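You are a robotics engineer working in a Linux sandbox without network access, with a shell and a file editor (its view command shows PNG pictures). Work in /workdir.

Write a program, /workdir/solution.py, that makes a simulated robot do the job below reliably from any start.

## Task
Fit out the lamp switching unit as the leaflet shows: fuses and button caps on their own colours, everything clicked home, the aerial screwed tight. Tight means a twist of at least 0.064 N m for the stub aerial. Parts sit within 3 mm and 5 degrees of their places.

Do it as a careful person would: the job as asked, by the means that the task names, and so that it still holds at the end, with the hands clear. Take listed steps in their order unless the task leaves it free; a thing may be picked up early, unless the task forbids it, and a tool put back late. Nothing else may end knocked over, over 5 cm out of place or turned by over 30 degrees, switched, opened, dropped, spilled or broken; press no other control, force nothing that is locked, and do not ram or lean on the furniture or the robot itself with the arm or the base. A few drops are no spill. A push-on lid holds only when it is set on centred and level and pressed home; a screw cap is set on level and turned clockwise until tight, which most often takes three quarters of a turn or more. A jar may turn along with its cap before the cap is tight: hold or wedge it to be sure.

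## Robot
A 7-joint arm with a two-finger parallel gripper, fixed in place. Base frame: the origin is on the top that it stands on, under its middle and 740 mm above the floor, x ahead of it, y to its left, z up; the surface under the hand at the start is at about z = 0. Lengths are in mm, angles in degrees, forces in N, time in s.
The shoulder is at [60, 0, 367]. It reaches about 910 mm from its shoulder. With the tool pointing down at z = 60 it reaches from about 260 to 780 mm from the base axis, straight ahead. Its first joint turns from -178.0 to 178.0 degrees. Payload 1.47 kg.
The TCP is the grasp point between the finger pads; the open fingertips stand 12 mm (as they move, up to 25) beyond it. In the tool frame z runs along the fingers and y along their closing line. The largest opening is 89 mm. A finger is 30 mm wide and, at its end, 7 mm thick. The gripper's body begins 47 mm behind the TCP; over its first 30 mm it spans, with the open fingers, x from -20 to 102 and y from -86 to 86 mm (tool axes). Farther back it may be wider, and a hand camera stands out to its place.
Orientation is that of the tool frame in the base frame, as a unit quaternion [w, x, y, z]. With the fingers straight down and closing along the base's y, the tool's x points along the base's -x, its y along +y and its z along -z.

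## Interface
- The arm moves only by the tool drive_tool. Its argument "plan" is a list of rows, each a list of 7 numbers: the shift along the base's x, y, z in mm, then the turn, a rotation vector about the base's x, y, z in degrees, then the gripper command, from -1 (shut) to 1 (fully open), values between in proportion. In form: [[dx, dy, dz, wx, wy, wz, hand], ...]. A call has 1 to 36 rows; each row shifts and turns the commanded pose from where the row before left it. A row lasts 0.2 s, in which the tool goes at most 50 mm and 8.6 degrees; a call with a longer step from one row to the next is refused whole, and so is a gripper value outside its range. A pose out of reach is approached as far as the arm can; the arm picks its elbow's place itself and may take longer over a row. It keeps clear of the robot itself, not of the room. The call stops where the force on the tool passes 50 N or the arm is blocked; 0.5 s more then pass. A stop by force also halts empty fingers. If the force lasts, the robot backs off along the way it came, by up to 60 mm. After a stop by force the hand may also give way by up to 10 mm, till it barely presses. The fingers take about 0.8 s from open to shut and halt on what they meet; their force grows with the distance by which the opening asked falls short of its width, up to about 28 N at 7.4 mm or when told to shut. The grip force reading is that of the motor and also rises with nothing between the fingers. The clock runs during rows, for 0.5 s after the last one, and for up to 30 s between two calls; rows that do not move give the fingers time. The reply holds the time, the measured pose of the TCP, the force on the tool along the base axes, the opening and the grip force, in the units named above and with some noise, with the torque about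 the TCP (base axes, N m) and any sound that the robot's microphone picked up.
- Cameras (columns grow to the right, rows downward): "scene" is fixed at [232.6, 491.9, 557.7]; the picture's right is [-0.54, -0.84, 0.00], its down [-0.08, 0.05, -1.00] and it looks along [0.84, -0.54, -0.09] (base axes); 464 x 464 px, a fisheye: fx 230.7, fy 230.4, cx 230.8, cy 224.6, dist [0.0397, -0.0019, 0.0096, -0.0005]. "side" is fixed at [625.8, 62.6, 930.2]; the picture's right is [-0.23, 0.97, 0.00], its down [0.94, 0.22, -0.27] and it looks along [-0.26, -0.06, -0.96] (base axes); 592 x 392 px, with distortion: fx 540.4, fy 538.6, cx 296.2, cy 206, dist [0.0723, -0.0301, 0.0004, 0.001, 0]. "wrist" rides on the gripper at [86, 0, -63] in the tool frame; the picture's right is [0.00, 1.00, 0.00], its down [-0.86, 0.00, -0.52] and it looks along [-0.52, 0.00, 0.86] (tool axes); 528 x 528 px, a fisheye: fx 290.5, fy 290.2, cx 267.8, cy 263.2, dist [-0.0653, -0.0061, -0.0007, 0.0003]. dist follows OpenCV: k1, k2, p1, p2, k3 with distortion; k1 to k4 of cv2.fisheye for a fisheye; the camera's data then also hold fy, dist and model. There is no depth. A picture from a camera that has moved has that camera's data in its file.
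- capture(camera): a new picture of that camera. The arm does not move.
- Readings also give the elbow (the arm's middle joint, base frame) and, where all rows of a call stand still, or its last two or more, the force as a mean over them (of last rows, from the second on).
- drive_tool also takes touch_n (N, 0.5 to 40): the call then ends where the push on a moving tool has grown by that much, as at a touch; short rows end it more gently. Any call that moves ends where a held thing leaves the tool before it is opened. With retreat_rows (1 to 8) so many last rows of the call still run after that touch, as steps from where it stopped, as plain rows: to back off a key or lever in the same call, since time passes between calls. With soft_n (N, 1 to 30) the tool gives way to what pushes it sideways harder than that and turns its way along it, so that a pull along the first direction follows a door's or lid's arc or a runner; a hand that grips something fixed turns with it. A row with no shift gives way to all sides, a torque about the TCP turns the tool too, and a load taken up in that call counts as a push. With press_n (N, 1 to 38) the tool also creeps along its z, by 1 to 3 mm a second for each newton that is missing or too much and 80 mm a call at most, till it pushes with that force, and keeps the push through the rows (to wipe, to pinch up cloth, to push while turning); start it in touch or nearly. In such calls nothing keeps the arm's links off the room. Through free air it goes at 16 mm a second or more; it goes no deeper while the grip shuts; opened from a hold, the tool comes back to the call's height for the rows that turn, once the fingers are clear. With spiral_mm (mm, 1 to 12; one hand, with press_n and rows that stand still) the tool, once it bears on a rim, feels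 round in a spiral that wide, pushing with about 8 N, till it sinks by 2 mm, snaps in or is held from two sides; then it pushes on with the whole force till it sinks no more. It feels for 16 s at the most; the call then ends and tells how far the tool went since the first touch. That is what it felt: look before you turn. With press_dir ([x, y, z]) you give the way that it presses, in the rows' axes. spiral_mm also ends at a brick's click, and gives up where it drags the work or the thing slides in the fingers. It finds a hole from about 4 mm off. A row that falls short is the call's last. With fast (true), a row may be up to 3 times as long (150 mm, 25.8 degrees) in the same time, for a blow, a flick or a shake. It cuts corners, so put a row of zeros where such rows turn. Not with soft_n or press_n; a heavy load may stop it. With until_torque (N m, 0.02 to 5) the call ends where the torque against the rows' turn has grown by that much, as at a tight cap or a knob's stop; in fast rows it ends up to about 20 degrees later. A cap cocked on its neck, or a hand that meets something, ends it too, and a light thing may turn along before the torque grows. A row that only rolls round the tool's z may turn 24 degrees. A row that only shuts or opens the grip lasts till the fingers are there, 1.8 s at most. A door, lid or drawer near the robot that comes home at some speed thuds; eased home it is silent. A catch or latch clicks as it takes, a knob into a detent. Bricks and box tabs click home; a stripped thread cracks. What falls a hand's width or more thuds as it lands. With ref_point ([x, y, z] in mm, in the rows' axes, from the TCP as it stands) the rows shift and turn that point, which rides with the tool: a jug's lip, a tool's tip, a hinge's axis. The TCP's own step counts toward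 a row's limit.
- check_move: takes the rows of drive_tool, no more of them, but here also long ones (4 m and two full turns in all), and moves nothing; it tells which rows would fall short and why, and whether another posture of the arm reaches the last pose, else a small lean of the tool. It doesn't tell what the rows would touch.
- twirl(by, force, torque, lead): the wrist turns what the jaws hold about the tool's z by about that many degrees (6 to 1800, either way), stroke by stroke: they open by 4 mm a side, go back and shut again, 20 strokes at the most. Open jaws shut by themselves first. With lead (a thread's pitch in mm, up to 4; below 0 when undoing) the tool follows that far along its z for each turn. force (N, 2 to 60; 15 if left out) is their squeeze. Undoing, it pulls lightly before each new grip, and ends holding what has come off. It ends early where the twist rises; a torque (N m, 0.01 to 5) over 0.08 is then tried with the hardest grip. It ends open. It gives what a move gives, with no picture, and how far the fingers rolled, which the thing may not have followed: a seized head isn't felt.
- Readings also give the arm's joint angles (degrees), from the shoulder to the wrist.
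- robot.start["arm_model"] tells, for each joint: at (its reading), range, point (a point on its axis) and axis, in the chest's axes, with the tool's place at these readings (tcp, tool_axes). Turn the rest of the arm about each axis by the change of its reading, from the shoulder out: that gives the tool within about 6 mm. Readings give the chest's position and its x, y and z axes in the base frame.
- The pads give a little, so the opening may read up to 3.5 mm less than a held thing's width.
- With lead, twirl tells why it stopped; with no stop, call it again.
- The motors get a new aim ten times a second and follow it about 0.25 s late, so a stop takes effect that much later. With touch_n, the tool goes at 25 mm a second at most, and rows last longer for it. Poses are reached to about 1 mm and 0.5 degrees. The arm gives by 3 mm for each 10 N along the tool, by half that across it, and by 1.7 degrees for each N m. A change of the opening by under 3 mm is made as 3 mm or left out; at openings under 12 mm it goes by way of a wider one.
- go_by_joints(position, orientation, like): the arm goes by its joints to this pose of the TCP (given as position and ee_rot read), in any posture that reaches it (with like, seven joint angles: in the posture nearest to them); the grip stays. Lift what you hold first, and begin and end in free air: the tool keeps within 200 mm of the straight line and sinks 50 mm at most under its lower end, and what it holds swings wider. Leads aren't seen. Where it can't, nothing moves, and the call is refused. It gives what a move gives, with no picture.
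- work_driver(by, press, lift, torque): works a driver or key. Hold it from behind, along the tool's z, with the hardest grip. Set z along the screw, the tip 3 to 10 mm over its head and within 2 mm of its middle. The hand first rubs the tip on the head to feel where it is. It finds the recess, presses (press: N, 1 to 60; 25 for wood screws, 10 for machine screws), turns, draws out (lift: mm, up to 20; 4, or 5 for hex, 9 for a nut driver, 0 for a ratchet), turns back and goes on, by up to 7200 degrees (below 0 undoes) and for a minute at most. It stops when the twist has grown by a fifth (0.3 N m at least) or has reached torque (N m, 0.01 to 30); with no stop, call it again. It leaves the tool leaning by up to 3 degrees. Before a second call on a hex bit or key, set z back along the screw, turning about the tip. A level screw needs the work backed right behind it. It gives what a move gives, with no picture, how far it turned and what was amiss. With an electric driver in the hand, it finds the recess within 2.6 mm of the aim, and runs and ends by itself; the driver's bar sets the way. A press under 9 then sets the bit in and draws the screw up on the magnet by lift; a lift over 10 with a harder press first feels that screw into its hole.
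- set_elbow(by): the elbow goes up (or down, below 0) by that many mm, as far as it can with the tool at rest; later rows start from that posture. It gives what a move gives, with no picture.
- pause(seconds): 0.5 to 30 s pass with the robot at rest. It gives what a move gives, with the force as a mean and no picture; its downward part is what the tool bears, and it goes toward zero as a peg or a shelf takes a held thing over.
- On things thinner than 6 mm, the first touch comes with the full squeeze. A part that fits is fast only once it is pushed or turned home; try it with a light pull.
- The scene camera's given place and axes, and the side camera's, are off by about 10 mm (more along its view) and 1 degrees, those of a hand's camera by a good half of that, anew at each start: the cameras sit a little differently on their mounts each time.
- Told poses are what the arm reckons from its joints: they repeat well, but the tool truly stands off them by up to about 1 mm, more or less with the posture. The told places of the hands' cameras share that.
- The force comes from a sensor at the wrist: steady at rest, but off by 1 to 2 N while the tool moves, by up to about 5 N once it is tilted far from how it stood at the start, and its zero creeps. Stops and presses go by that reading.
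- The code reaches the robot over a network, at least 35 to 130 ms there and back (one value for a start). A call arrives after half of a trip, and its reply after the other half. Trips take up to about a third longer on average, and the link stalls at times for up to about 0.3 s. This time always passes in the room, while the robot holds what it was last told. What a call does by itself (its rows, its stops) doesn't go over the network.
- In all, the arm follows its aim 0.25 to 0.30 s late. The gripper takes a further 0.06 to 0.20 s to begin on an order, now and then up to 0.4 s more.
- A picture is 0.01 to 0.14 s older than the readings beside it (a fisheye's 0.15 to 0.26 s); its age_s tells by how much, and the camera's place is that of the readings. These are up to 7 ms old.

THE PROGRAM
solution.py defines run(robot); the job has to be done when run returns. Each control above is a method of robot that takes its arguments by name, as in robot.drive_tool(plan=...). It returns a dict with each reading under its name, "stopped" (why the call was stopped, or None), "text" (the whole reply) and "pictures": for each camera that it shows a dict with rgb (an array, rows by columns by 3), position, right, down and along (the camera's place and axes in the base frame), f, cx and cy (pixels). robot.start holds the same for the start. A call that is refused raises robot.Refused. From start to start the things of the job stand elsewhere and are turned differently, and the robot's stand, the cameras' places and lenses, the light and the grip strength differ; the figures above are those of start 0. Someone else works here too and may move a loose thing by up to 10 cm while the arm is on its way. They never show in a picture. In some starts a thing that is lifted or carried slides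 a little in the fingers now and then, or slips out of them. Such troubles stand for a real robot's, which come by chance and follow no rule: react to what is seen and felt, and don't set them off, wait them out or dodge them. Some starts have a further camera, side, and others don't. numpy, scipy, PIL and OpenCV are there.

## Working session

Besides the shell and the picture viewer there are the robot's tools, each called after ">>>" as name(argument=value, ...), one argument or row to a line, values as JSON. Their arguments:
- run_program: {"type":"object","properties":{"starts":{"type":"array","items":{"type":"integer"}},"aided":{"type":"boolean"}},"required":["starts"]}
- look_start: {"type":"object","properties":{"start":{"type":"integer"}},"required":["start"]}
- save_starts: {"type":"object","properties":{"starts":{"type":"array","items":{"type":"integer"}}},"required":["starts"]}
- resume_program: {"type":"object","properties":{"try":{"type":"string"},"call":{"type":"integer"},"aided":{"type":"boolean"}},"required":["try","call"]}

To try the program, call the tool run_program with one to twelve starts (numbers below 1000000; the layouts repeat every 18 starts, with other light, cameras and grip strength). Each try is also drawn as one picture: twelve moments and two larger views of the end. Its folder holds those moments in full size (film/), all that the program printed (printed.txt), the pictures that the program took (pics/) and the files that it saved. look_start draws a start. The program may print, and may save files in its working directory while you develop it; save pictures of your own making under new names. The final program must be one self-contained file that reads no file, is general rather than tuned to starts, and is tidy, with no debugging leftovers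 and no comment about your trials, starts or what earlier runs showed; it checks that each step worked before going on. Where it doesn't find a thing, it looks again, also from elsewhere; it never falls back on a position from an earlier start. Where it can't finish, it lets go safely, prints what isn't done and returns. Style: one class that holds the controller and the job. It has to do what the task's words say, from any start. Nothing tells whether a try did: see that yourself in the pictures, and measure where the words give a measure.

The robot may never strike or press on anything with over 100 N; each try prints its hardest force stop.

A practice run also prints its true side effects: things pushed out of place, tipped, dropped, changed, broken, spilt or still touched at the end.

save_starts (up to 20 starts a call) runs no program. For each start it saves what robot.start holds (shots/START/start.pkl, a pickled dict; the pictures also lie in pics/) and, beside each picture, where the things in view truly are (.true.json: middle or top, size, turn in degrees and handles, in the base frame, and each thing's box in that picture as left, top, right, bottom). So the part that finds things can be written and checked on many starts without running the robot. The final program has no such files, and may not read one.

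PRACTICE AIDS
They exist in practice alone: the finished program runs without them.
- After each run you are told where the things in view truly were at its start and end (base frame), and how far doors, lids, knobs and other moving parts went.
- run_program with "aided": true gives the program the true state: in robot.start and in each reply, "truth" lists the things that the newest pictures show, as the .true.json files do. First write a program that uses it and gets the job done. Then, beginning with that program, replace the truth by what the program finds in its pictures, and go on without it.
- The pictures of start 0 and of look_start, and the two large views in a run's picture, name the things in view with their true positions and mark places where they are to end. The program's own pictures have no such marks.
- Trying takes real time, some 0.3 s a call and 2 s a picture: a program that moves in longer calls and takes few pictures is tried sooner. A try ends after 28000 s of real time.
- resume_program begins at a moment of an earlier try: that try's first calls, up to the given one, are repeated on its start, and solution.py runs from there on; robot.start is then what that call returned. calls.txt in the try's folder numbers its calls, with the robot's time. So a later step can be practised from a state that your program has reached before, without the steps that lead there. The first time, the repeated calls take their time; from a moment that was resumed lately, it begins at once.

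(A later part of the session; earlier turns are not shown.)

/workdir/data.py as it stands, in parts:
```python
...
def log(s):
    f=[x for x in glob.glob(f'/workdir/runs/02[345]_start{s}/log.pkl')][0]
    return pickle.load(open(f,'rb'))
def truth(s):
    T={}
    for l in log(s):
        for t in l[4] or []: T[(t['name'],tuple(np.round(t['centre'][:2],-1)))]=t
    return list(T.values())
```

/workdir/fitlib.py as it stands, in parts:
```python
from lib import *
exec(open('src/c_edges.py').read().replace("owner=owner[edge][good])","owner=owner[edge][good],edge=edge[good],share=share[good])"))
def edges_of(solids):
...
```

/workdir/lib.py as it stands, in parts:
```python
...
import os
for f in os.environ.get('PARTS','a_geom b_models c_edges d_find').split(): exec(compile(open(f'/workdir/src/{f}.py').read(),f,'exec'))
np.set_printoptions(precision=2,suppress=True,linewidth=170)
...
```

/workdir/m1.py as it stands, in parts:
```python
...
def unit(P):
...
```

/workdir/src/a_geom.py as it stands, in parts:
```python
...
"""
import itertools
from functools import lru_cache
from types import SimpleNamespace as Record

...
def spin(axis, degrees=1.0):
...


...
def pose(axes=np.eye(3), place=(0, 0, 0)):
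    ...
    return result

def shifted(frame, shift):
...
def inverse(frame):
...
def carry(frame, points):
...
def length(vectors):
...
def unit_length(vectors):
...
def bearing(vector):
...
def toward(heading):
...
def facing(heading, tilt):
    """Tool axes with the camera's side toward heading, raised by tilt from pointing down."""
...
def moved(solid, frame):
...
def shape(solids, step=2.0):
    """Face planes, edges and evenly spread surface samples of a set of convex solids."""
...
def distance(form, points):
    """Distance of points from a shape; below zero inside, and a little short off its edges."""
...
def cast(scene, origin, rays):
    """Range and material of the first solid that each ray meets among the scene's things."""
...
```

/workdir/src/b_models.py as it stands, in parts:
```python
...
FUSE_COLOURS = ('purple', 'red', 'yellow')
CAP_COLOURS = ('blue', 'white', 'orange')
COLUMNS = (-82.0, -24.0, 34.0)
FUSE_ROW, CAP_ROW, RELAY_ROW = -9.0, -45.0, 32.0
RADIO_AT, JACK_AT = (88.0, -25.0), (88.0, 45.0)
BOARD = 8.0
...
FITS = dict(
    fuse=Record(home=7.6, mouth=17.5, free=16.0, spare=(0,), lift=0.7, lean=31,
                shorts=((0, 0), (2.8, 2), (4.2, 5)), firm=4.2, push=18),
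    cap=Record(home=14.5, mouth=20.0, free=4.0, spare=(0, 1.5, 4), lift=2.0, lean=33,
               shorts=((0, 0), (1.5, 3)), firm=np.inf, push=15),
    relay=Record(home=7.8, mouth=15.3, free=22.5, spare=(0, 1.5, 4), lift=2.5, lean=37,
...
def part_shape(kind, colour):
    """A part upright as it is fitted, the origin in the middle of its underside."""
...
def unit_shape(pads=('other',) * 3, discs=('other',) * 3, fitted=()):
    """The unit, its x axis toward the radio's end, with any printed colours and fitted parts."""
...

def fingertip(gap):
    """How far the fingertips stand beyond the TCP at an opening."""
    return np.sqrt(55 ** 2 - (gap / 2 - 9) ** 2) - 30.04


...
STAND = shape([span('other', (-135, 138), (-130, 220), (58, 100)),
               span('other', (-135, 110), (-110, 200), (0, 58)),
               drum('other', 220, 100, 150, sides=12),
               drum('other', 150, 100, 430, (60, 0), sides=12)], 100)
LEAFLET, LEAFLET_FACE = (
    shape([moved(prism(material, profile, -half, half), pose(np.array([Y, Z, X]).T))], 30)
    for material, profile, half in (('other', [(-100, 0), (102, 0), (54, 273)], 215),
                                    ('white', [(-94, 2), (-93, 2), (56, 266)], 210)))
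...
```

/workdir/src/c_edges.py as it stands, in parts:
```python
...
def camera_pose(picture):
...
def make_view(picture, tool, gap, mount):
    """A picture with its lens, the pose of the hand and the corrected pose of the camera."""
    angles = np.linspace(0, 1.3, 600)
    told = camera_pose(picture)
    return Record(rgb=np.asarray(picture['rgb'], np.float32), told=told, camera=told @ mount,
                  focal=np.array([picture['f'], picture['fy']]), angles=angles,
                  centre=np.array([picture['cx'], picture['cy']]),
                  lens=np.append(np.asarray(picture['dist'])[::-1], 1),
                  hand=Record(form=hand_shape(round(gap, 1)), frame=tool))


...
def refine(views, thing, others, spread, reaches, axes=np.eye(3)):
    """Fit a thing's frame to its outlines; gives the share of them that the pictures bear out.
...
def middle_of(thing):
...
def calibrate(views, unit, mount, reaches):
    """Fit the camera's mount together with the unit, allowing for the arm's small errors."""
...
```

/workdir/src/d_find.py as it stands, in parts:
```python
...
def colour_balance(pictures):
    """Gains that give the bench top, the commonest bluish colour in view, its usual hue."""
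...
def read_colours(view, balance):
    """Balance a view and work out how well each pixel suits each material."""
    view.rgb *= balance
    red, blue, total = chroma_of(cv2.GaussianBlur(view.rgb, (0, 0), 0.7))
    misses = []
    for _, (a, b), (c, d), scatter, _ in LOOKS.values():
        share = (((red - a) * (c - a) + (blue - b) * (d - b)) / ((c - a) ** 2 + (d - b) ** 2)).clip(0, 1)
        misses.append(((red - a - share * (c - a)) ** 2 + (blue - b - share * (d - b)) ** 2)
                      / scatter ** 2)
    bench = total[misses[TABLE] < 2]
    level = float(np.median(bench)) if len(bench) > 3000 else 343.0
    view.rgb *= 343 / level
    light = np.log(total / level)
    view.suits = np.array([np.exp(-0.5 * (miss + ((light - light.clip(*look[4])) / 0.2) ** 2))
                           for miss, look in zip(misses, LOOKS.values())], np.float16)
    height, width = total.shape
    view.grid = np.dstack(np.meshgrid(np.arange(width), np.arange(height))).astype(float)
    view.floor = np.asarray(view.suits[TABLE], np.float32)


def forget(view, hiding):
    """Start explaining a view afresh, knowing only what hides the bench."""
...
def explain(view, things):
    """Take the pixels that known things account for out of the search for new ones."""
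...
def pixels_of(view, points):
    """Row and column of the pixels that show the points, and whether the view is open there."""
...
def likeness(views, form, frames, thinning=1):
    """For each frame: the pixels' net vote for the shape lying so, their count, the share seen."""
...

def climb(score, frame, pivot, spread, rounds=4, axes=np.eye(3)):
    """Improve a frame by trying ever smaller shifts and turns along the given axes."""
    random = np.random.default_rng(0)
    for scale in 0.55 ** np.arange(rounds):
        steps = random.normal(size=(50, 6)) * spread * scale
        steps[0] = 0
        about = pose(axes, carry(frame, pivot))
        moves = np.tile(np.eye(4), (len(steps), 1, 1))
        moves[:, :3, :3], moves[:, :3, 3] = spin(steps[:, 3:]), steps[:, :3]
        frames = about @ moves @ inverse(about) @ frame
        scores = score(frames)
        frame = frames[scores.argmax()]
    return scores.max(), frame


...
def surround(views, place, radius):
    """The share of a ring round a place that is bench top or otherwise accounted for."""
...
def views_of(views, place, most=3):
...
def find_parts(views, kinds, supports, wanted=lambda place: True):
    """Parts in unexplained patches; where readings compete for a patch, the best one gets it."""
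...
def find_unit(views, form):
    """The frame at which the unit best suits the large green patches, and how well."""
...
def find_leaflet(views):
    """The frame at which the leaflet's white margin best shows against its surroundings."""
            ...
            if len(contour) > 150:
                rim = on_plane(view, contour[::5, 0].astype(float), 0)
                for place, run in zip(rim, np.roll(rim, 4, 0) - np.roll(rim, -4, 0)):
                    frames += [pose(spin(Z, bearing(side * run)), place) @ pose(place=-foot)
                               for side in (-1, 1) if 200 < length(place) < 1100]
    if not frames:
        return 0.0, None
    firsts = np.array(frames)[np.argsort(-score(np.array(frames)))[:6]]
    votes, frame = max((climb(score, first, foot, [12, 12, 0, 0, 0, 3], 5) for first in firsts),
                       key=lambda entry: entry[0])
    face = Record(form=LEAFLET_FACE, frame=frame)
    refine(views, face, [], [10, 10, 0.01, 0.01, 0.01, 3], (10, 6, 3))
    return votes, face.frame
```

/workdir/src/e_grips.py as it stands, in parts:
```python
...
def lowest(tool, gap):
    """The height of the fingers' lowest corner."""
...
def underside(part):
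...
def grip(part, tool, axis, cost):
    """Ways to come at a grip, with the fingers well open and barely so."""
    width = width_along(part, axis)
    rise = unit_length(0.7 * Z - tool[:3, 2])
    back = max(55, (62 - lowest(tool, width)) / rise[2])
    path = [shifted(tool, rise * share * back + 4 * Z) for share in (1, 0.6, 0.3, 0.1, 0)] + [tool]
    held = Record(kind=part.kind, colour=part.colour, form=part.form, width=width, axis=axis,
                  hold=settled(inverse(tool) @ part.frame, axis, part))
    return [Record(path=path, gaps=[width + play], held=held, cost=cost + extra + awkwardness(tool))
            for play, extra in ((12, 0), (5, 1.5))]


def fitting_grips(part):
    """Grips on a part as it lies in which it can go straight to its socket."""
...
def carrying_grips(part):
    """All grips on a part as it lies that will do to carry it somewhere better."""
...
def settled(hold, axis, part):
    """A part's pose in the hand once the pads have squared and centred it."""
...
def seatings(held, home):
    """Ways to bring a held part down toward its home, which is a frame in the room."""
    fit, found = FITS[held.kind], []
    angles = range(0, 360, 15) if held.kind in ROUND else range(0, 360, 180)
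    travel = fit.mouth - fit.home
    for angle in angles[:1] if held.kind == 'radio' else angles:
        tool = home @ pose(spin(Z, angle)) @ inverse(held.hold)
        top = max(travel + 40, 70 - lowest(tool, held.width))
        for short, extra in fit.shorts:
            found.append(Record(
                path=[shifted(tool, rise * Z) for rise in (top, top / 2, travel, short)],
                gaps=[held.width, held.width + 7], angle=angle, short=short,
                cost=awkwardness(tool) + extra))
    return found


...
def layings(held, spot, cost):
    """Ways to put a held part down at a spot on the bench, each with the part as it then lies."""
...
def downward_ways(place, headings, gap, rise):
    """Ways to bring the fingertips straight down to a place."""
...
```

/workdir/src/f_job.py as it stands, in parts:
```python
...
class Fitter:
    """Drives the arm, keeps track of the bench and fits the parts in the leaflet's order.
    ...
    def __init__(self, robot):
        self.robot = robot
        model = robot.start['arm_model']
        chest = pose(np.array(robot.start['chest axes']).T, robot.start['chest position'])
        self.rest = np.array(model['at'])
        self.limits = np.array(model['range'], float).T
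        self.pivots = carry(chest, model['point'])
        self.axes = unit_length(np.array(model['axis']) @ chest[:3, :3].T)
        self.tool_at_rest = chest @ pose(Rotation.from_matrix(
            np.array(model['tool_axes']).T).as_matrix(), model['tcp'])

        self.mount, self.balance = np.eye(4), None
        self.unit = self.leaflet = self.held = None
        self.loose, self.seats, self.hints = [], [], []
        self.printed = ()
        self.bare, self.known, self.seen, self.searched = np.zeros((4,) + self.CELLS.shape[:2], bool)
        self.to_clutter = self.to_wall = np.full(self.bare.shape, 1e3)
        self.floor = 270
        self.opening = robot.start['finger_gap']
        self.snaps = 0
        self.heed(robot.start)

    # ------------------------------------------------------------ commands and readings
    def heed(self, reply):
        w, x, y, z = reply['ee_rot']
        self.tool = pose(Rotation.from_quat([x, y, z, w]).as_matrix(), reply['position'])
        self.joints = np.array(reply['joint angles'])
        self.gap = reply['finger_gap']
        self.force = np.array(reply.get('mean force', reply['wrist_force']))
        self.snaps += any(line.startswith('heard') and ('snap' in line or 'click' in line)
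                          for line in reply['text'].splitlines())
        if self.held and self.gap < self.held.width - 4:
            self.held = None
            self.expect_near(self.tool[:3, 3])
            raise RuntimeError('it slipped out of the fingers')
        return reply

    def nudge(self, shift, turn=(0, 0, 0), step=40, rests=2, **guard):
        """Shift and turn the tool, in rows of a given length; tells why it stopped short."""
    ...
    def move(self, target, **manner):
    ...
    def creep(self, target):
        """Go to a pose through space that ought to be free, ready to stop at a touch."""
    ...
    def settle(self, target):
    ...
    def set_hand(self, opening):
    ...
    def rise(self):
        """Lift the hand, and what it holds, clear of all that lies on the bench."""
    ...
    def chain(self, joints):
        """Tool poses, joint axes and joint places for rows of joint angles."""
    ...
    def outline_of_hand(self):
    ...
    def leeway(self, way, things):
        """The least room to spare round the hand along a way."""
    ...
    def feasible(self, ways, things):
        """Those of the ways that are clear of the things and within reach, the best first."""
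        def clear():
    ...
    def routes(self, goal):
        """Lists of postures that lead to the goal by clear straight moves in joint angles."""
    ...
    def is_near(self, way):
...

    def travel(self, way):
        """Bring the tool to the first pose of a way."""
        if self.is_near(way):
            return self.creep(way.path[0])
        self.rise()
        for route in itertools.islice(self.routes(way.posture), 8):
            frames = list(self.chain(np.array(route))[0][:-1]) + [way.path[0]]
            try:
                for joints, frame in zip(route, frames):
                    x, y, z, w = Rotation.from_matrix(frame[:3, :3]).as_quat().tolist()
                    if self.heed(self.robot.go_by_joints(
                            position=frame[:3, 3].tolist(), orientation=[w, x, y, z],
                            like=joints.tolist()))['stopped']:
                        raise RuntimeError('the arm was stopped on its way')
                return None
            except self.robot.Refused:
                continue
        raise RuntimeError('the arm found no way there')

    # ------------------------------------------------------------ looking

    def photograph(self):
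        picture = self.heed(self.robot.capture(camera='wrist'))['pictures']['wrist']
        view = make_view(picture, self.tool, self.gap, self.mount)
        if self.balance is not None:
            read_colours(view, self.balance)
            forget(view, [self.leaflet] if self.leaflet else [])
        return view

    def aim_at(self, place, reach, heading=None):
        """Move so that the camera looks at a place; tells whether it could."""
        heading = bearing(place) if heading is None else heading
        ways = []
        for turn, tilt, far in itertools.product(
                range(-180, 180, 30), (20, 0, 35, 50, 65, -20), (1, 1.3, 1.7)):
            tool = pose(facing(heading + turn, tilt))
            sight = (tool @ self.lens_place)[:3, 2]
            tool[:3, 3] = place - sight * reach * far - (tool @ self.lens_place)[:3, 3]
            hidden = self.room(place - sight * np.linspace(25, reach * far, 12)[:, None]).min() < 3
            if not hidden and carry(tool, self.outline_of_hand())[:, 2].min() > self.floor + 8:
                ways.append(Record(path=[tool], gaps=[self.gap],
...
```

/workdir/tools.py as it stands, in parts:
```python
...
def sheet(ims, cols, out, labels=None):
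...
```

```bash
cd /workdir && python - <<'EOF'
p='src/f_job.py'; s=open(p).read()

s=s.replace('''        self.loose, self.seats, self.hints = [], [], []
        self.printed = ()
        self.bare, self.known, self.seen, self.searched = np.zeros((4,) + self.CELLS.shape[:2], bool)
        self.to_clutter = self.to_wall = np.full(self.bare.shape, 1e3)
        self.floor = 270
        self.opening = robot.start['finger_gap']
        self.snaps = 0
        self.heed(robot.start)
''','''        self.loose, self.seats, self.hints, self.printed = [], [], [], ()
        self.bench, self.bare, self.known, self.seen, self.searched = np.zeros(
            (5,) + self.CELLS.shape[:2], bool)
        self.to_clutter = self.to_wall = np.full(self.bare.shape, 1e3)
        self.floor = 270
        self.opening = robot.start['finger_gap']
        self.snaps = self.sweeps = 0
        self.heed(robot.start)
        self.lens_place = inverse(self.tool) @ camera_pose(robot.start['pictures']['wrist'])
''')
s=s.replace('''np.array(reply.get('mean force', reply['wrist_force']))''','''np.array(reply['wrist_force'])''')
s=s.replace('''            self.expect_near(self.tool[:3, 3])
''','''            self.hints += [self.tool[:3, 3] * [1, 1, 0]]
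''')
old=s[s.index("    def travel(self, way):"):]
new='''    def travel(self, way):
        """Bring the tool to the first pose of a way; tells whether there was a route."""
        if self.is_near(way):
            self.creep(way.path[0])
            return True
        self.rise()
        for route in itertools.islice(self.routes(way.posture), 8):
            frames = list(self.chain(np.array(route))[0][:-1]) + [way.path[0]]
            try:
                for joints, frame in zip(route, frames):
                    x, y, z, w = Rotation.from_matrix(frame[:3, :3]).as_quat().tolist()
                    if self.heed(self.robot.go_by_joints(
                            position=frame[:3, 3].tolist(), orientation=[w, x, y, z],
                            like=joints.tolist()))['stopped']:
                        raise RuntimeError('the arm was stopped on its way')
                return True
            except self.robot.Refused:
                continue
        return False

    def begin(self, ways):
        """Go, with the hand set for it, to the start of the first way that the arm can get to."""
        for way in itertools.islice(ways, 5):
            if not self.held:
                self.rise()
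                self.set_hand(way.gaps[0])
            if self.travel(way):
                return way
        raise RuntimeError('the arm has no clear way to it')

    # ------------------------------------------------------------ looking

    def photograph(self):
        picture = self.heed(self.robot.capture(camera='wrist'))['pictures']['wrist']
        view = make_view(picture, self.tool, self.gap, self.mount)
        if self.balance is not None:
            read_colours(view, self.balance)
            forget(view, [self.leaflet])
            explain(view, self.in_hand())
        return view

    def look_at(self, place, reach, turn=0):
        """A view of a place, if there is one to be had; turn asks for it from another side."""
        ways = []
        for swing, tilt, far in itertools.product(
                range(-180, 180, 30), (20, 0, 35, 50, 65, -20), (1, 1.3, 1.7, 2.2)):
            tool = pose(facing(bearing(place) + turn + swing, tilt))
            camera = tool @ self.lens_place
            tool[:3, 3] = place - camera[:3, 2] * reach * far - camera[:3, 3]
            sight = place - camera[:3, 2] * np.linspace(25, reach * far, 12)[:, None]
            if (self.room(sight).min() > 3
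                    and carry(tool, self.outline_of_hand())[:, 2].min() > self.floor + 8):
                ways.append(Record(path=[tool], gaps=[self.gap],
                                   cost=abs(swing) / 50 + abs(tilt - 15) / 30 + 4 * (far - 1)))
        if any(map(self.travel, itertools.islice(self.feasible(ways, []), 4))):
            return self.photograph()
        return None

    def in_hand(self):
        return [Record(form=self.held.form, frame=self.tool @ self.held.hold)] if self.held else []

    def survey(self):
        """Look over the bench from above until the unit and the leaflet are found."""
        views = [make_view(self.robot.start['pictures']['wrist'], self.tool, self.gap, self.mount)]
        self.nudge(max(0, 320 - self.tool[2, 3]) * Z)
        side = 1 if self.joints[6] > 0 else -1
        for azimuths in ((-75, -40, -5, 30, 65), (100, 135, -110, -145), (-57, -22, 12, 47)):
            for azimuth in azimuths:
                tool = pose(facing(azimuth + side * 155, 0), 400 * toward(azimuth) + 320 * Z)
                if any(map(self.travel, self.feasible([Record(path=[tool], gaps=[89], cost=0)], []))):
                    views.append(self.photograph())
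            balance = colour_balance([view.raw for view in views])
            for view in views:
                read_colours(view, balance)
                forget(view, [])
            (match, unit), (votes, leaflet) = find_unit(views, unit_shape()), find_leaflet(views)
            if match > 0.25 and votes > 25:
                self.unit = Record(form=unit_shape(), frame=unit)
                self.leaflet = Record(form=LEAFLET, frame=leaflet)
                self.balance, self.floor = balance, 130
                return views
        raise RuntimeError('the unit or its leaflet is not to be seen')

    def study(self, views):
        """Read the unit's colours, true the camera on it and note what lies about."""
        for view in views:
            explain(view, [self.leaflet, self.unit])
        self.chart(views)
        for _ in range(3):
            place = self.unit.frame[:3, 3] + BOARD * Z
            close = [view for turn in (150, 75, 0, -90) if (view := self.look_at(place, 270, turn))]
            if min(agreement([view], self.unit) for view in close) > 0.1:
                break
            self.follow_unit()
            views = [view for view in views if not pixels_of(view, place)[1]]
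        else:
            raise RuntimeError('the unit does not show well')

        def votes(*printed):
            return likeness(close, unit_shape(*printed), self.unit.frame[None])[0][0]

        pads = max(itertools.permutations(FUSE_COLOURS), key=votes)
        discs = max(itertools.permutations(CAP_COLOURS), key=lambda order: votes(pads, order))
        self.printed = pads, discs
        self.seats = seats_of(pads, discs)
        self.dress_unit()
        self.mount = calibrate(close + views_of(views, place), self.unit, self.mount,
                               (12, 8, 5, 3, 2, 2))
        for view in views + close:
            view.camera = view.told @ self.mount
            forget(view, [])
        refit_leaflet(views + close, self.leaflet)
        for view in views + close:
            explain(view, [self.leaflet])
        self.bare, self.known, self.seen = np.zeros((3,) + self.bare.shape, bool)
        self.take_stock(views + close)

    # ------------------------------------------------------------ keeping track of the unit

    def dressed(self, seats):
        """The unit's shape with the parts that stand in some of its seats."""
        return unit_shape(*self.printed, tuple(
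            (seat.kind, seat.colour, seat.place[:2] + (seat.place[2] + round(seat.rise),))
            for seat in seats if seat.rise is not None))

    def dress_unit(self):
        self.unit.form = self.dressed(self.seats)
        self.floor = max(52, self.unit.form.corners[:, 2].max() + 10)

    def home_of(self, seat):
        return self.unit.frame @ pose(place=seat.place)

    def off_unit(self, places):
        return (abs(carry(inverse(self.unit.frame), places)[..., :2]) - [124, 82]).max(-1)

    def sees_unit(self, view, about=BOARD * Z):
        """Whether a view shows the unit where it was; its frame is then trued about a point."""
        trial = Record(form=self.unit.form, frame=self.unit.frame)
        support = refine([view], trial, self.in_hand(), [3, 3, 0.7, 0.15, 0.15, 1], (6, 3, 2, 2))
        if support < 0.35 or agreement([view], trial) < 0.1:
            return False
        self.unit.frame = (pose(spin(Z, bearing(trial.frame[:3, 0])), carry(trial.frame, about))
                           @ pose(place=np.negative(about)))
        return True

    def follow_unit(self):
        """Look at the unit afresh, as it may have been moved."""
        for turn, reach in ((0, 290), (70, 360), (-70, 360), (150, 420)):
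            view = self.look_at(self.unit.frame[:3, 3], reach, turn)
            if view and self.sees_unit(view):
                return
            match, frame = find_unit([view], self.unit.form) if view else (0, None)
            if match > 0.2:
                self.unit.frame = frame
                if self.sees_unit(view):
                    return
        raise RuntimeError('the unit is not to be seen')

    def gauge(self, seat):
        """Look from where the hand is at how far a part stands above its home, if it is there."""
        view = self.photograph()
        if not self.sees_unit(view, seat.place):
            self.follow_unit()
            view = self.look_at(self.home_of(seat)[:3, 3], 190) or self.photograph()
            self.sees_unit(view, seat.place)
        rest = Record(form=self.dressed([other for other in self.seats if other is not seat]),
                      frame=self.unit.frame)
        seat.rise = standing_height(view, seat, self.home_of(seat), rest)
        self.dress_unit()
        if seat.rise is None:
            seat.fast = False
            self.hints.append(self.home_of(seat)[:3, 3])
            raise RuntimeError('it is not in its socket')

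    # ------------------------------------------------------------ keeping track of the bench

    def chart(self, views):
        """Map the free bench top, the other gear on it and where it ends at the wall."""
        def away_from(mask):
            return 10 * cv2.distanceTransform((~mask).astype(np.uint8), cv2.DIST_L2, 5) - 5

        def broad(mask, cells):
            return cv2.morphologyEx(mask.astype(np.uint8), cv2.MORPH_OPEN, np.ones((cells, cells)))

        for view in views:
            where, shown = pixels_of(view, self.CELLS)
            ranges = length(self.CELLS - view.camera[:3, 3])
            shown &= ranges < 900
            self.bare |= shown & (view.floor[where] > 0.4)
            self.known |= shown & (view.ground[where] > 0.3)
            self.seen |= shown
            self.searched |= shown & (ranges < 400)
        self.known |= self.off_unit(self.CELLS) < 20
        _, labels, stats, _ = cv2.connectedComponentsWithStats(broad(self.bare, 3))
        top = np.isin(labels, 1 + np.flatnonzero(stats[1:, 4] > 0.1 * stats[1:, 4].max()))
        hull = cv2.convexHull(cv2.findNonZero(top.astype(np.uint8)))
        self.bench = cv2.fillConvexPoly(np.zeros(top.shape, np.uint8), hull, 1) > 0
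        along, behind, _ = np.moveaxis(carry(inverse(self.leaflet.frame), self.CELLS), -1, 0)
        self.to_wall = away_from((~self.bench & (behind > 0) & self.seen)
                                 | (behind > 150 + 0.3 * abs(along)))
        self.to_clutter = away_from(broad(self.bench & self.seen & ~self.known, 7) > 0)

    def take_stock(self, views, wanted=None):
        """Note the loose parts that some views show: off the unit, or at the wanted places."""
        racks = [thing for thing in self.loose if thing.kind == 'rack']
        for view in views:
            explain(view, [self.unit] + racks)
        kinds = sorted({(seat.kind, seat.colour) for seat in self.seats if seat.rise is None})
        found = find_parts(views, kinds + [('rack', 'rack')] * (not racks),
                           lambda place: [0] if self.off_unit(place) > 0 else [BOARD, 16],
                           wanted or (lambda place: self.off_unit(place) > 0))
        for part in found:
            if part.kind != 'rack':
                self.loose = [other for other in self.loose if other.kind == 'rack'
                              or length(middle_of(other) - middle_of(part)) > 16] + [part]
            elif not racks:
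                racks.append(part)
                self.loose.append(part)
        for part in found:
            self.polish(part, views_of(views, middle_of(part), 2))
        self.chart(views)
        return found

    def props_of(self, part):
        """The things other than the bench top that a part may be resting on."""
        corners = carry(part.frame, part.form.corners) * [1, 1, 0] + Z
        return [thing for thing in self.things_but(part)
                if (thing is self.unit or thing.kind == 'rack') and part.kind != 'rack'
                and distance(thing.form, carry(inverse(thing.frame), corners)).min() < 1]

    def things_but(self, part):
        return [self.unit] + [thing for thing in self.loose if thing is not part]

    def polish(self, part, views):
        """Fit a loose part's frame to its edges; with two views a propped one may also tilt."""
        near = [thing for thing in self.things_but(part)
                if length(middle_of(thing) - middle_of(part)) < 200]
        free = len(views) > 1 and self.props_of(part)
        part.views = views
        part.support = refine(views, part, near, [3, 3, 3, 12, 12, 8] if free
                              else [3, 3, 0.01, 0.01, 0.01, 8], (4, 3, 2, 2))

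    def search(self):
        """Look where a part was lost, or else where the camera hasn't yet been close."""
        if self.hints:
            place = self.hints.pop()
        else:
            likely = (self.bench & (self.room(self.CELLS + 5 * Z) > 0)) * np.exp(
                -0.5 * (length(self.CELLS - self.unit.frame[:3, 3]) / 350) ** 2)
            likely *= length(self.CELLS - self.pivots[0]) < 960
            if (likely * ~self.searched).sum() < 0.02 * likely.sum():
                self.searched[:] = False
                self.sweeps += 1
            density = cv2.blur(likely * ~self.searched, (21, 21)) * ~self.searched * (likely > 0)
            place = self.CELLS.reshape(-1, 3)[density.argmax()]
            self.searched |= length(self.CELLS - place) < 80
        view = self.look_at(place, 290, 110 * self.sweeps)
        if view:
            on_unit = self.off_unit(place) < 150 and self.sees_unit(view)
            self.take_stock([view], (lambda place: True) if on_unit else None)

    def find(self, seat):
        """A loose part for a seat, made sure of from close by."""
        def suited(parts):
            return [part for part in parts if (part.kind, part.colour) == (seat.kind, seat.colour)]

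        def doubts(part):
            return sum(length(middle_of(part) - place) < 20 for place in seat.doubted)

        self.rise()
        self.set_hand(60)
        for _ in range(20):
            likely = [part for part in suited(self.loose) if doubts(part) < 3]
            if not likely:
                self.search()
                continue
            guess = max(likely, key=lambda part: part.match - 0.3 * doubts(part))
            place, turn = middle_of(guess), 70 * doubts(guess)
            self.loose = self.things_but(guess)[1:]
            view = self.look_at(place, 175, turn)
            found = suited(self.take_stock([view], lambda at: length(at - place) < 130 and (
                self.off_unit(at) > 0 or length(at - place) < 30))) if view else []
            seat.doubted.append(place)
            for part in found:
                if length(middle_of(part) - place) < 30 and min(part.match, part.support) > 0.3:
                    return self.size_up(part, turn)
            if not found and doubts(guess) == 1:
                self.hints.append(place)
        seat.doubted.clear()
        raise RuntimeError('it is not to be found')

    def size_up(self, part, turn):
        """Take a second view of a part that is propped on something, and of its prop."""
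        if self.props_of(part):
            view = self.look_at(middle_of(part), 150, turn + 110)
            views = part.views + [view] * bool(view)
            for prop in self.props_of(part):
                if prop is not self.unit:
                    self.polish(prop, views)
            self.polish(part, views)
        return part

    # ------------------------------------------------------------ picking up and putting down

    def ways_in(self, held, seat):
        return self.feasible(seatings(held, self.home_of(seat)), self.things_but(held))

    def direct_grips(self, part, seat):
        """Clear grips on a part after which it has a clear way into its seat, the best first."""
        grips, things = [], self.things_but(part)
        for way in itertools.islice(self.feasible(fitting_grips(part), things), 10):
            onward = next(self.feasible(seatings(way.held, self.home_of(seat)), things), None)
            if onward:
                way.held.ready, way.short = True, onward.short
                way.total += onward.total
                grips.append(way)
        return sorted(grips, key=lambda way: way.total)

    def fetch(self, seat):
        """Pick up a part for a seat; in a grip that only moves it, if it lies badly."""
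        part = self.find(seat)
        things = self.things_but(part)
        way = self.begin(itertools.chain(
            self.direct_grips(part, seat)[:3], self.feasible(carrying_grips(part), things)))
        before, view = part.frame, self.photograph()
        self.polish(part, part.views * bool(self.props_of(part)) + [view])
        if part.support < 0.25 or agreement([view], part) < 0.15:
            raise RuntimeError('it is not where it was')
        way.path = [part.frame @ inverse(before) @ tool for tool in way.path]
        if self.leeway(way, things) < -0.5:
            raise RuntimeError('it lies too near something else')
        self.pick(part, way)
        seat.doubted.clear()

    def pick(self, part, way):
        """Close the fingers on a part; where they go close to the bench, they feel for it first."""
        above, tool = way.path[-2:]
        self.creep(way.path[0])
        self.creep(above)
        self.settle(above)
        height, error = lowest(tool, self.gap) - underside(part), 0.0
        feeling = height < 3.2 and not self.props_of(part)[:1] == [self.unit]
        if self.nudge(-(4 + (height + 2.5) * feeling) * Z, step=0.6, touch_n=4):
            error = lowest(self.tool, self.gap) - underside(part)
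            if error > 2.2:
                raise RuntimeError('the fingers met something')
        self.settle(shifted(tool, error * Z))
        self.set_hand(0)
        held = way.held
        if not -3 < self.gap - held.width < 1.5:
            self.set_hand(way.gaps[0])
            raise RuntimeError('the fingers did not close on it')
        held.hold = settled(inverse(self.tool) @ shifted(part.frame, error * Z), held.axis, part)
        self.held, self.loose = held, self.things_but(part)[1:]
        self.nudge(12 * Z, step=6)

    def spots(self):
        """Roomy places on the bench that are in easy reach."""
        free = self.bare & (self.off_unit(self.CELLS) > 0) & (self.room(self.CELLS + 5 * Z) > 30)
        for thing in self.loose:
            free &= distance(thing.form, carry(inverse(thing.frame), self.CELLS)) > 5
        room = 10 * cv2.distanceTransform(free.astype(np.uint8), cv2.DIST_L2, 5)
        merit = (np.minimum(room, 80) + np.minimum(self.room(self.CELLS + 100 * Z), 200) / 5
                 - abs(length(self.CELLS - 60 * X) - 400) / 6
                 - length(self.CELLS - self.unit.frame[:3, 3]) / 12)
        for _ in range(4):
            spot = self.CELLS.reshape(-1, 3)[np.where(room > 25, merit, -np.inf).argmax()]
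            room[length(self.CELLS - spot) < 90] = 0
            yield spot

    def ways_down(self, seat):
        """Ways to put down what is held; first those after which it can be fitted well."""
        ways = [way for rank, spot in enumerate(self.spots())
                for way in layings(self.held, spot, rank / 2)]
        rest = []
        for way in itertools.islice(self.feasible(ways, self.things_but(None)), 25):
            if self.direct_grips(way.part, seat):
                yield way
            else:
                rest.append(way)
        yield from rest

    def put_down(self, seat):
        way = self.begin(self.ways_down(seat))
        spot = middle_of(way.part) * [1, 1, 0]
        view = self.photograph()
        if min(surround([view], spot, radius) for radius in (8, 20, 32)) < 0.8:
            self.bare &= length(self.CELLS - spot) > 30
            raise RuntimeError('the place to put it down is taken')
        self.creep(way.path[-2])
        self.nudge(-12.5 * Z, step=1, touch_n=4)
        self.nudge(0.3 * max(0, self.force[2] - 1) * Z)
        self.let_go(way)
        way.part.match = 1.0
        self.loose.append(way.part)

    def let_go(self, way):
        self.held = None
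        self.set_hand(way.gaps[1])
        self.move(way.path[0], step=20)

    # ------------------------------------------------------------ fitting

    def bear_down(self, limit):
        """Push down in short steps, giving way sideways, up to a load; yields the loads."""
        self.zero = self.force
        for _ in range(40):
            felt = self.force - self.zero
            if felt[2] > limit:
                return
            self.nudge(0.15 * felt * [1, 1, 0] - np.clip((limit - felt[2]) / 3, 0.5, 1) * Z)
            yield (self.force - self.zero)[2]

    def ease_off(self):
        """Give way until the hand bears on nothing."""
        for _ in range(8):
            felt = self.force - self.zero + 0.3 * Z
            if length(felt) < 1:
                break
            self.nudge(felt * [0.12, 0.12, 0.24])

    def slipped(self, view):
        """Whether the held part shows otherwise in the fingers than it was picked up."""
        part, = self.in_hand()
        before = carry(part.frame, part.form.corners)
        refine([view], part, [self.unit], [1.5, 0.3, 1.5, 0.5, 4, 0.5], (6, 3, 2, 2),
               self.tool[:3, :3])
        return length(carry(part.frame, part.form.corners) - before).max() > 3

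    def install(self, seat):
        """Carry the held part to its seat and push it in as far as the grip allows."""
        held = self.held
        way = self.begin(self.ways_in(held, seat))
        for stage in (way.path[0], way.path[2]):
            planned = self.unit.frame
            view = self.photograph()
            if self.slipped(view):
                raise RuntimeError('it has shifted in the fingers')
            if not self.sees_unit(view, seat.place):
                self.follow_unit()
                return
            way.path = [self.unit.frame @ inverse(planned) @ tool for tool in way.path]
            if stage is way.path[0]:
                pass
            self.creep(shifted(way.path[2], 5 * Z))
        self.insert(seat, way)
        self.let_go(way)
        seat.rise = FITS[seat.kind].mouth - FITS[seat.kind].home
        self.gauge(seat)

    def insert(self, seat, way):
        """Feel for the socket round the place where it was seen, and push the part down it."""
        fit, mouth = FITS[seat.kind], way.path[2]
        deepest = fit.mouth - fit.home - way.short + (1.5 if way.short < 1 else 0.5)
        across = mouth[:3, 1]
        for ahead, aside in ((0, 0), (1.6, 0), (-1.6, 0), (0, 1.4), (0, -1.4), (3.2, 0), (-3.2, 0)):
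            gate = shifted(mouth, 2 * Z + ahead * np.cross(across, Z) + aside * across)
            self.creep(gate)
            self.settle(gate)
            snaps, peak, astray = self.snaps, 0.0, False
            for load in self.bear_down(fit.push):
                depth, peak = (mouth - self.tool)[2, 3], max(peak, load)
                seat.fast = self.snaps > snaps
                astray = not seat.fast and (depth < 1.5 and load > 7 or depth > fit.firm and peak < 3)
                if astray or depth > deepest or (seat.fast and load > 13):
                    break
            self.ease_off()
            if not astray:
                return
            self.nudge((gate - self.tool)[2, 3] * Z, step=2)
        raise RuntimeError('it does not go into its socket')

    def press(self, seat):
        """Press a part that stands in its socket home with the shut fingertips."""
        self.gauge_from_above(seat)

    def screw(self, seat):
        """Take the standing aerial from above and turn it until it is tight."""

    def advance(self, seat):
        """Take the next step toward filling a seat."""
        if self.held:
            (self.install if self.held.ready else self.put_down)(seat)
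        elif seat.rise is None:
            self.fetch(seat)
        else:
            (self.screw if seat.kind == 'aerial' else self.press)(seat)
'''
s=s.replace(old,new)
open(p,'w').write(s)
EOF
```

```text
(no output)
```

```bash
cd /workdir && python - <<'EOF'
p='src/f_job.py'; s=open(p).read()
old=s[s.index("    def install(self, seat):"):]
new='''    def line_up(self, way, seat):
        """Take a view, and true a way to the unit as it shows there."""
        planned, view = self.unit.frame, self.photograph()
        if not self.sees_unit(view, seat.place):
            raise RuntimeError('the unit is not where it was')
        way.path = [self.unit.frame @ inverse(planned) @ tool for tool in way.path]
        return view

    def install(self, seat):
        """Carry the held part to its seat and push it in as far as the grip allows."""
        self.held.chances -= 1
        way = self.begin(self.feasible(seatings(self.held, self.home_of(seat)),
                                       self.things_but(None)))
        self.line_up(way, seat)
        self.creep(shifted(way.path[2], 6 * Z))
        if self.slipped(self.line_up(way, seat)):
            self.held.chances = 0
            raise RuntimeError('it has shifted in the fingers')
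        self.insert(seat, way)
        self.let_go(way)
        self.gauge(seat)

    def insert(self, seat, way):
        """Feel for the socket round the place where it was seen, and push the part down it."""
        fit, mouth = FITS[seat.kind], way.path[2]
        deepest = fit.mouth - fit.home - way.short + (1.5 if way.short < 1 else 0.5)
        across = mouth[:3, 1]
        for ahead, aside in ((0, 0), (1.6, 0), (-1.6, 0), (0, 1.4), (0, -1.4), (3.2, 0), (-3.2, 0)):
            gate = shifted(mouth, 2 * Z + ahead * np.cross(across, Z) + aside * across)
            self.creep(gate)
            self.settle(gate)
            snaps, peak, astray = self.snaps, 0.0, False
            for load in self.bear_down(fit.push):
                depth, peak = (mouth - self.tool)[2, 3], max(peak, load)
                seat.fast = self.snaps > snaps and load > 13
                astray = self.snaps == snaps and (
                    depth < 1.5 and load > 7 or depth > fit.firm and peak < 3)
                if astray or seat.fast or depth > deepest:
                    break
            self.ease_off()
            if not astray:
                seat.rise = max(0.0, fit.mouth - fit.home - depth)
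                return
            self.nudge((gate - self.tool)[2, 3] * Z, step=2)
        raise RuntimeError('it does not go into its socket')

    def come_down_on(self, seat, height, turns, gap):
        """Bring the upright hand over a part in its socket, its tips to end at a height on it."""
        home = self.home_of(seat)
        ways = downward_ways(carry(home, height * Z), bearing(home[:3, 0]) + np.array(turns), gap,
                             self.floor + 15 - home[2, 3] - height)
        way = self.begin(self.feasible(ways, [self.unit_without(seat)] + self.loose))
        self.gauge(seat, self.line_up(way, seat))
        return way

    def press(self, seat):
        """Press a part that stands in its socket home with the shut fingertips."""
        turns = (90, 270) if seat.kind == 'fuse' else (0, 90, 180, 270)
        way = self.come_down_on(seat, seat.form.corners[:, 2].max(), turns, 0)
        gate = shifted(way.path[-1], (seat.rise + 3) * Z)
        self.creep(gate)
        self.settle(gate)
        for _ in self.bear_down(24):
            if (way.path[-1] - self.tool)[2, 3] > 3:
                break
        seat.fast = abs(way.path[-1] - self.tool)[2, 3] < 1.5
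        self.move(way.path[0], step=10)
        self.gauge(seat)

    def screw(self, seat):
        """Take the standing aerial from above and turn it until it is tight."""
        way = self.come_down_on(seat, 12 + seat.rise, range(0, 360, 30), 26)
        self.creep(way.path[-1])
        self.settle(way.path[-1])
        for _ in range(6):
            reply = self.heed(self.robot.twirl(by=1600, force=40, torque=0.085, lead=0.75))
            seat.fast = 'torque' in (reply['stopped'] or '') and reply['fingers rolled'] < 10
            if seat.fast:
                break
        self.opening = self.gap
        self.set_hand(way.gaps[0])
        self.nudge((way.path[0] - self.tool)[2, 3] * Z, step=20)
        self.gauge(seat)

    # ------------------------------------------------------------ the job

    def advance(self, seat):
        """Take the next step toward filling a seat."""
        if self.held:
            (self.install if self.held.chances else self.put_down)(seat)
        elif seat.rise is None:
            self.fetch(seat)
        else:
            (self.screw if seat.kind == 'aerial' else self.press)(seat)

    def fill(self, seat):
        """Work on a seat until its part is fast in it, or too much has gone wrong."""
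        troubled = False
        for _ in range(24):
            if is_filled(seat):
                return
            try:
                if troubled:
                    self.follow_unit()
                self.advance(seat)
                troubled = False
            except (RuntimeError, self.robot.Refused) as trouble:
                print(f'{seat.colour} {seat.kind}: {trouble}')
                troubled = True
        self.empty_hand(seat)

    def empty_hand(self, seat):
        """Put down whatever is still held: at a good spot, or else gently where the hand is."""
        with suppress(RuntimeError, self.robot.Refused):
            if self.held:
                self.put_down(seat)
        if self.held:
            self.held, width = None, self.held.width
            self.nudge(-self.tool[2, 3] * Z, step=4, touch_n=4)
            self.set_hand(width + 10)

    def work(self):
        try:
            self.study(self.survey())
        except (RuntimeError, self.robot.Refused) as trouble:
            print(f'Not done: nothing is fitted, as {trouble}')
            return
        for seat in self.seats * 2:
            self.fill(seat)
        self.floor += 70
        self.rise()
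        for seat in self.seats:
            if not is_filled(seat):
                print(f'Not done: the {seat.colour} {seat.kind} is not fitted')


def run(robot):
    Fitter(robot).work()
'''
s=s.replace(old,new)

s=s.replace('''    def ways_in(self, held, seat):
        return self.feasible(seatings(held, self.home_of(seat)), self.things_but(held))

''','')
s=s.replace("way.held.ready, way.short = True, onward.short\n","way.held.chances = 3\n")
old=s[s.index("    def gauge(self, seat):"):s.index("    # ------------------------------------------------------------ keeping track of the bench")]
s=s.replace(old,'''    def gauge(self, seat, view=None):
        """See how far a part stands above its home, and that it is there at all."""
        view = view or self.line_up(Record(path=[]), seat)
        seat.rise = standing_height(view, seat, self.home_of(seat), self.unit_without(seat))
        self.dress_unit()
        if seat.rise is None:
            seat.fast = False
            self.hints.append(self.home_of(seat)[:3, 3])
            raise RuntimeError('it is not in its socket')

''')
old=s[s.index("    def dressed(self, seats):"):s.index("    def home_of(self, seat):")]
s=s.replace(old,'''    def unit_without(self, left_out):
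        """The unit with the parts that stand in its seats, but for one."""
        fitted = tuple((seat.kind, seat.colour, seat.place[:2] + (seat.place[2] + round(seat.rise),))
                       for seat in self.seats if seat.rise is not None and seat is not left_out)
        return Record(form=unit_shape(*self.printed, fitted), frame=self.unit.frame)

    def dress_unit(self):
        self.unit.form = self.unit_without(None).form
        self.floor = max(52, self.unit.form.corners[:, 2].max() + 10)

''')
s=s.replace('''                seat.rise = max(0.0, fit.mouth - fit.home - depth)
''','''                seat.rise = max(0.0, fit.mouth - fit.home - depth)
                self.dress_unit()
''')
s=s.replace('''        self.snaps = self.sweeps = 0
''','''        self.snaps = self.sweeps = 0
        self.zero = np.zeros(3)
''')
open(p,'w').write(s)

p='src/e_grips.py'; s=open(p).read()
s=s.replace('''                  hold=settled(inverse(tool) @ part.frame, axis, part))''','''                  hold=settled(inverse(tool) @ part.frame, axis, part), chances=0)''')
s=s.replace("gaps=[held.width, held.width + 7], angle=angle, short=short,","gaps=[held.width, held.width + 7], short=short,")
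open(p,'w').write(s)

p='src/a_geom.py'; s=open(p).read()
s=s.replace("import itertools\n","import itertools\nfrom contextlib import suppress\n")
open(p,'w').write(s)

p='src/c_edges.py'; s=open(p).read()
s=s.replace("Record(rgb=np.asarray(picture['rgb'], np.float32), told=told","Record(raw=np.asarray(picture['rgb'], np.float32), told=told")
open(p,'w').write(s)

p='src/b_models.py'; s=open(p).read()
s=s.replace('''def fingertip(gap):''','''def seats_of(pads, discs):
    """The unit's seats in the leaflet's order; rise is how far a part in one stands above home."""
    rows = (('fuse', pads, FUSE_ROW), ('cap', discs, CAP_ROW), ('relay', ['blue'] * 3, RELAY_ROW))
    seats = [(kind, colour, (x, y)) for kind, colours, y in rows
             for colour, x in zip(colours, COLUMNS)]
    seats += [('radio', 'red', RADIO_AT), ('aerial', 'brass', JACK_AT)]
    return [Record(kind=kind, colour=colour, form=part_shape(kind, colour), rise=None, fast=False,
                   place=at + (FITS[kind].home,), doubted=[]) for kind, colour, at in seats]


def is_filled(seat):
    return seat.fast and seat.rise < 2.5


def fingertip(gap):''')
open(p,'w').write(s)

p='src/d_find.py'; s=open(p).read()
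s=s.replace("    view.rgb *= balance\n","    view.rgb = view.raw * balance\n")
s=s.replace('''def climb(score''','''def agreement(views, thing):
    votes, count, _ = likeness(views, thing.form, thing.frame[None], 2)
    return votes[0] / count[0]


def climb(score''')
old=s[s.index("    votes, frame = max((climb(score, first, foot"):]
s=s.replace(old,'''    return max((climb(score, first, foot, [12, 12, 0, 0, 0, 3], 5) for first in firsts),
               key=lambda entry: entry[0])


def refit_leaflet(views, leaflet):
    face = Record(form=LEAFLET_FACE, frame=leaflet.frame)
    refine(views, face, [], [10, 10, 0.01, 0.01, 0.01, 3], (10, 6, 3))
    leaflet.frame = face.frame


def showing(view, part, others):
    """The share of a part's unhidden surface that has its own colour in a view."""
    form, eye = part.form, view.camera[:3, 3]
    sights = carry(part.frame, form.points) - eye
    sizes = -(form.outward @ part.frame[:3, :3].T * unit_length(sights)).sum(1) * form.areas
    unhidden = cast([part, view.hand] + others, eye, unit_length(sights))[0] > length(sights) - 0.1
    sizes = sizes.clip(0) * unhidden
    suits = view.suits[(form.materials[form.owner],) + pixels_of(view, eye + sights)[0]]
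    return sizes @ suits / (sizes.sum() + 1)


def standing_height(view, seat, home, unit):
    """How far above its home a part shows in its socket, or None if it isn't there."""
    fit, best = FITS[seat.kind], (0.15, None)
    for rise in np.arange(0, fit.mouth - fit.home + 1, 2):
        part = Record(form=seat.form, frame=shifted(home, rise * Z))
        support = refine([view], part, [unit], [0.15, 0.15, 2, 0.5, 0.5, 0.3], (3, 2, 2))
        score = support * showing(view, part, [unit])
        if score > best[0]:
            best = score, float((part.frame - home)[2, 3])
    return best[1]
''')
open(p,'w').write(s)
EOF
cat > build.sh <<'EOF'
#!/bin/sh
# build.sh [tail]  -> solution.py
cd /workdir
cat src/a_geom.py src/b_models.py src/c_edges.py src/d_find.py src/e_grips.py src/f_job.py > final.py
cat final.py $1 > solution.py
python -m py_compile solution.py
EOF
chmod +x build.sh; ./build.sh
sed -i "s/'a_geom b_models c_edges d_find'/'a_geom b_models c_edges d_find e_grips f_job'/" lib.py
cat > t11.py <<'EOF'
# offline planner feasibility on true layouts
from lib import *
import time
C=pickle.load(open('tmp/cal3.pkl','rb'))
def setup(s):
    st=pickle.load(open(f'shots/{s}/start.pkl','rb'))
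    f=Fitter(Record(start=st,Refused=KeyError)); M,U,P=C[s]
    lf=[t for t in truth(s) if t['name']=='leaflet'][0]
    f.leaflet=Record(form=LEAFLET,frame=pose(spin(Z,lf['yaw']),lf['centre'][:2]+[0]))
    f.unit=Record(form=None,frame=pose(spin(Z,bearing(U[:3,0])),U[:3,3]*[1,1,0])); f.printed=(FUSE_COLOURS,CAP_COLOURS); f.seats=seats_of(*f.printed); f.dress_unit()
    L=log(s); bal=colour_balance([l[1]['rgb'] for l in L]); V=[make_view(l[1],l[3],l[2],M) for l in L]
    for v in V: read_colours(v,bal); forget(v,[f.leaflet,f.unit])
    f.chart(V)
    racks=find_parts(V,[('rack','rack')],lambda p:[0],lambda p:f.off_unit(p)>0)[:1]
    for r in racks: f.polish(r,views_of(V,middle_of(r),2))
    f.loose=[Record(kind=k,colour=c,form=part_shape(k,c),frame=F,match=1) for k,c,F in P]+racks
    return f
if __name__=='__main__':
  for s in map(int,sys.argv[1:]):
    f=setup(s); out=[]
    for seat in f.seats:
        t0=time.time()
        part=[p for p in f.loose if (p.kind,p.colour)==(seat.kind,seat.colour)][0]
        g=f.direct_grips(part,seat); tag=seat.kind[:3]+seat.colour[0]
        if g:
            on=next(f.feasible(seatings(g[0].held,f.home_of(seat)),f.things_but(part)))
            lean=(inverse(f.unit.frame)@on.path[0])[:3,2]
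            r=f'{g[0].total:.1f}'+(f' SHORT{on.short} lean{lean.round(1)}' if on.short and seat.kind!='aerial' else '')
        else:
            n=len(list(f.feasible(fitting_grips(part),f.things_but(part))))
            c=next(f.feasible(carrying_grips(part),f.things_but(part)),None)
            if not c: r=f'NO CARRY at {middle_of(part).round()}'
            else:
                f.held=c.held; keep=f.loose; f.loose=f.things_but(part)[1:]
                d=next(f.ways_down(seat),None); f.held=None
                g=f.direct_grips(d.part,seat) if d else None
                r=f'STAGE({n}) {middle_of(part)[:2].round()} c{c.total:.1f} tilt{np.degrees(np.arctan2(c.path[0][2,0],-c.path[0][2,2])):.0f} ->'+(f'{middle_of(d.part)[:2].round()} {g[0].total:.1f}' if g else 'NO WAY IN')
        out.append(f'{tag} {r} [{time.time()-t0:.0f}s]')
        f.loose=f.things_but(part)[1:]; seat.rise=0; f.dress_unit()
    print(s,' | '.join(out),flush=True)
EOF
OMP_NUM_THREADS=1 timeout 500 python t11.py 0 1
```

```text
0 fusp 4.7 [0s] | fusr STAGE(0) [ 564. -232.] c1.5 tilt0 ->[ 410. -270.] 6.6 [1s] | fusy STAGE(0) [505. -33.] c1.5 tilt0 ->[ 410. -270.] 6.7 [1s] | capb 2.9 [2s] | capw 4.7 [2s] | capo 3.4 [2s] | relb STAGE(0) [239. -36.] c2.5 tilt-20 ->[ 410. -270.] 3.9 [1s] | relb 4.9 [1s] | relb 3.9 [1s] | radr STAGE(0) [ 666. -148.] c1.6 tilt0 ->[ 410. -270.] 3.2 [2s] | aerb 3.8 [2s]
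1 fusp 4.6 [0s] | fusr STAGE(0) [570. 172.] c2.4 tilt0 ->[ 390. -230.] 5.0 [1s] | fusy 5.1 [0s] | capb 1.8 [2s] | capw 1.7 [2s] | capo 1.9 [2s] | relb STAGE(0) [345.  25.] c2.0 tilt0 ->[ 390. -220.] 3.9 [2s] | relb 4.5 [0s] | relb STAGE(0) [261. -65.] c2.3 tilt-20 ->[ 390. -220.] 3.7 [2s] | radr STAGE(0) [748. 166.] c1.5 tilt0 ->[ 390. -220.] 3.0 [2s] | aerb 3.2 [2s]f_job:435: RuntimeWarning: overflow encountered in multiply
```

```bash
cd /workdir && python - <<'EOF'
p='src/f_job.py'; s=open(p).read()
s=s.replace("return 10 * cv2.distanceTransform((~mask).astype(np.uint8), cv2.DIST_L2, 5) - 5","return 10 * cv2.distanceTransform(np.uint8(~mask), cv2.DIST_L2, 5).clip(0, 100) - 5")
open(p,'w').write(s)
EOF
cat > t12.py <<'EOF'
from t11 import *
def mapim(f):
    im=np.zeros(f.bare.shape+(3,),np.uint8); im[f.seen]=(60,60,60); im[f.bench]=(90,90,40); im[f.known]=(40,90,40); im[f.bare]=(60,90,160); im[f.to_wall<0]=(150,40,40); im[f.to_clutter<0]=(230,200,0)
    im[distance(LEAFLET,carry(inverse(f.leaflet.frame),f.CELLS+Z))<0]=255; im[distance(STAND,f.CELLS+70*Z)<0]=(10,10,10); im[f.off_unit(f.CELLS)<0]=(0,200,0)
    for p in f.loose: im[distance(p.form,carry(inverse(p.frame),f.CELLS+Z*2))<5]=(255,0,255) if p.kind!='rack' else (0,255,255)
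    return cv2.resize(im[30:][::-1,::-1][:,20:],None,fx=2,fy=2,interpolation=cv2.INTER_NEAREST)
if __name__=='__main__':
    sheet([mapim(setup(s)) for s in range(18)],5,'tmp/a.png',list(range(18)))
EOF
OMP_NUM_THREADS=1 timeout 550 python t12.py
```

```text
(no output)
```

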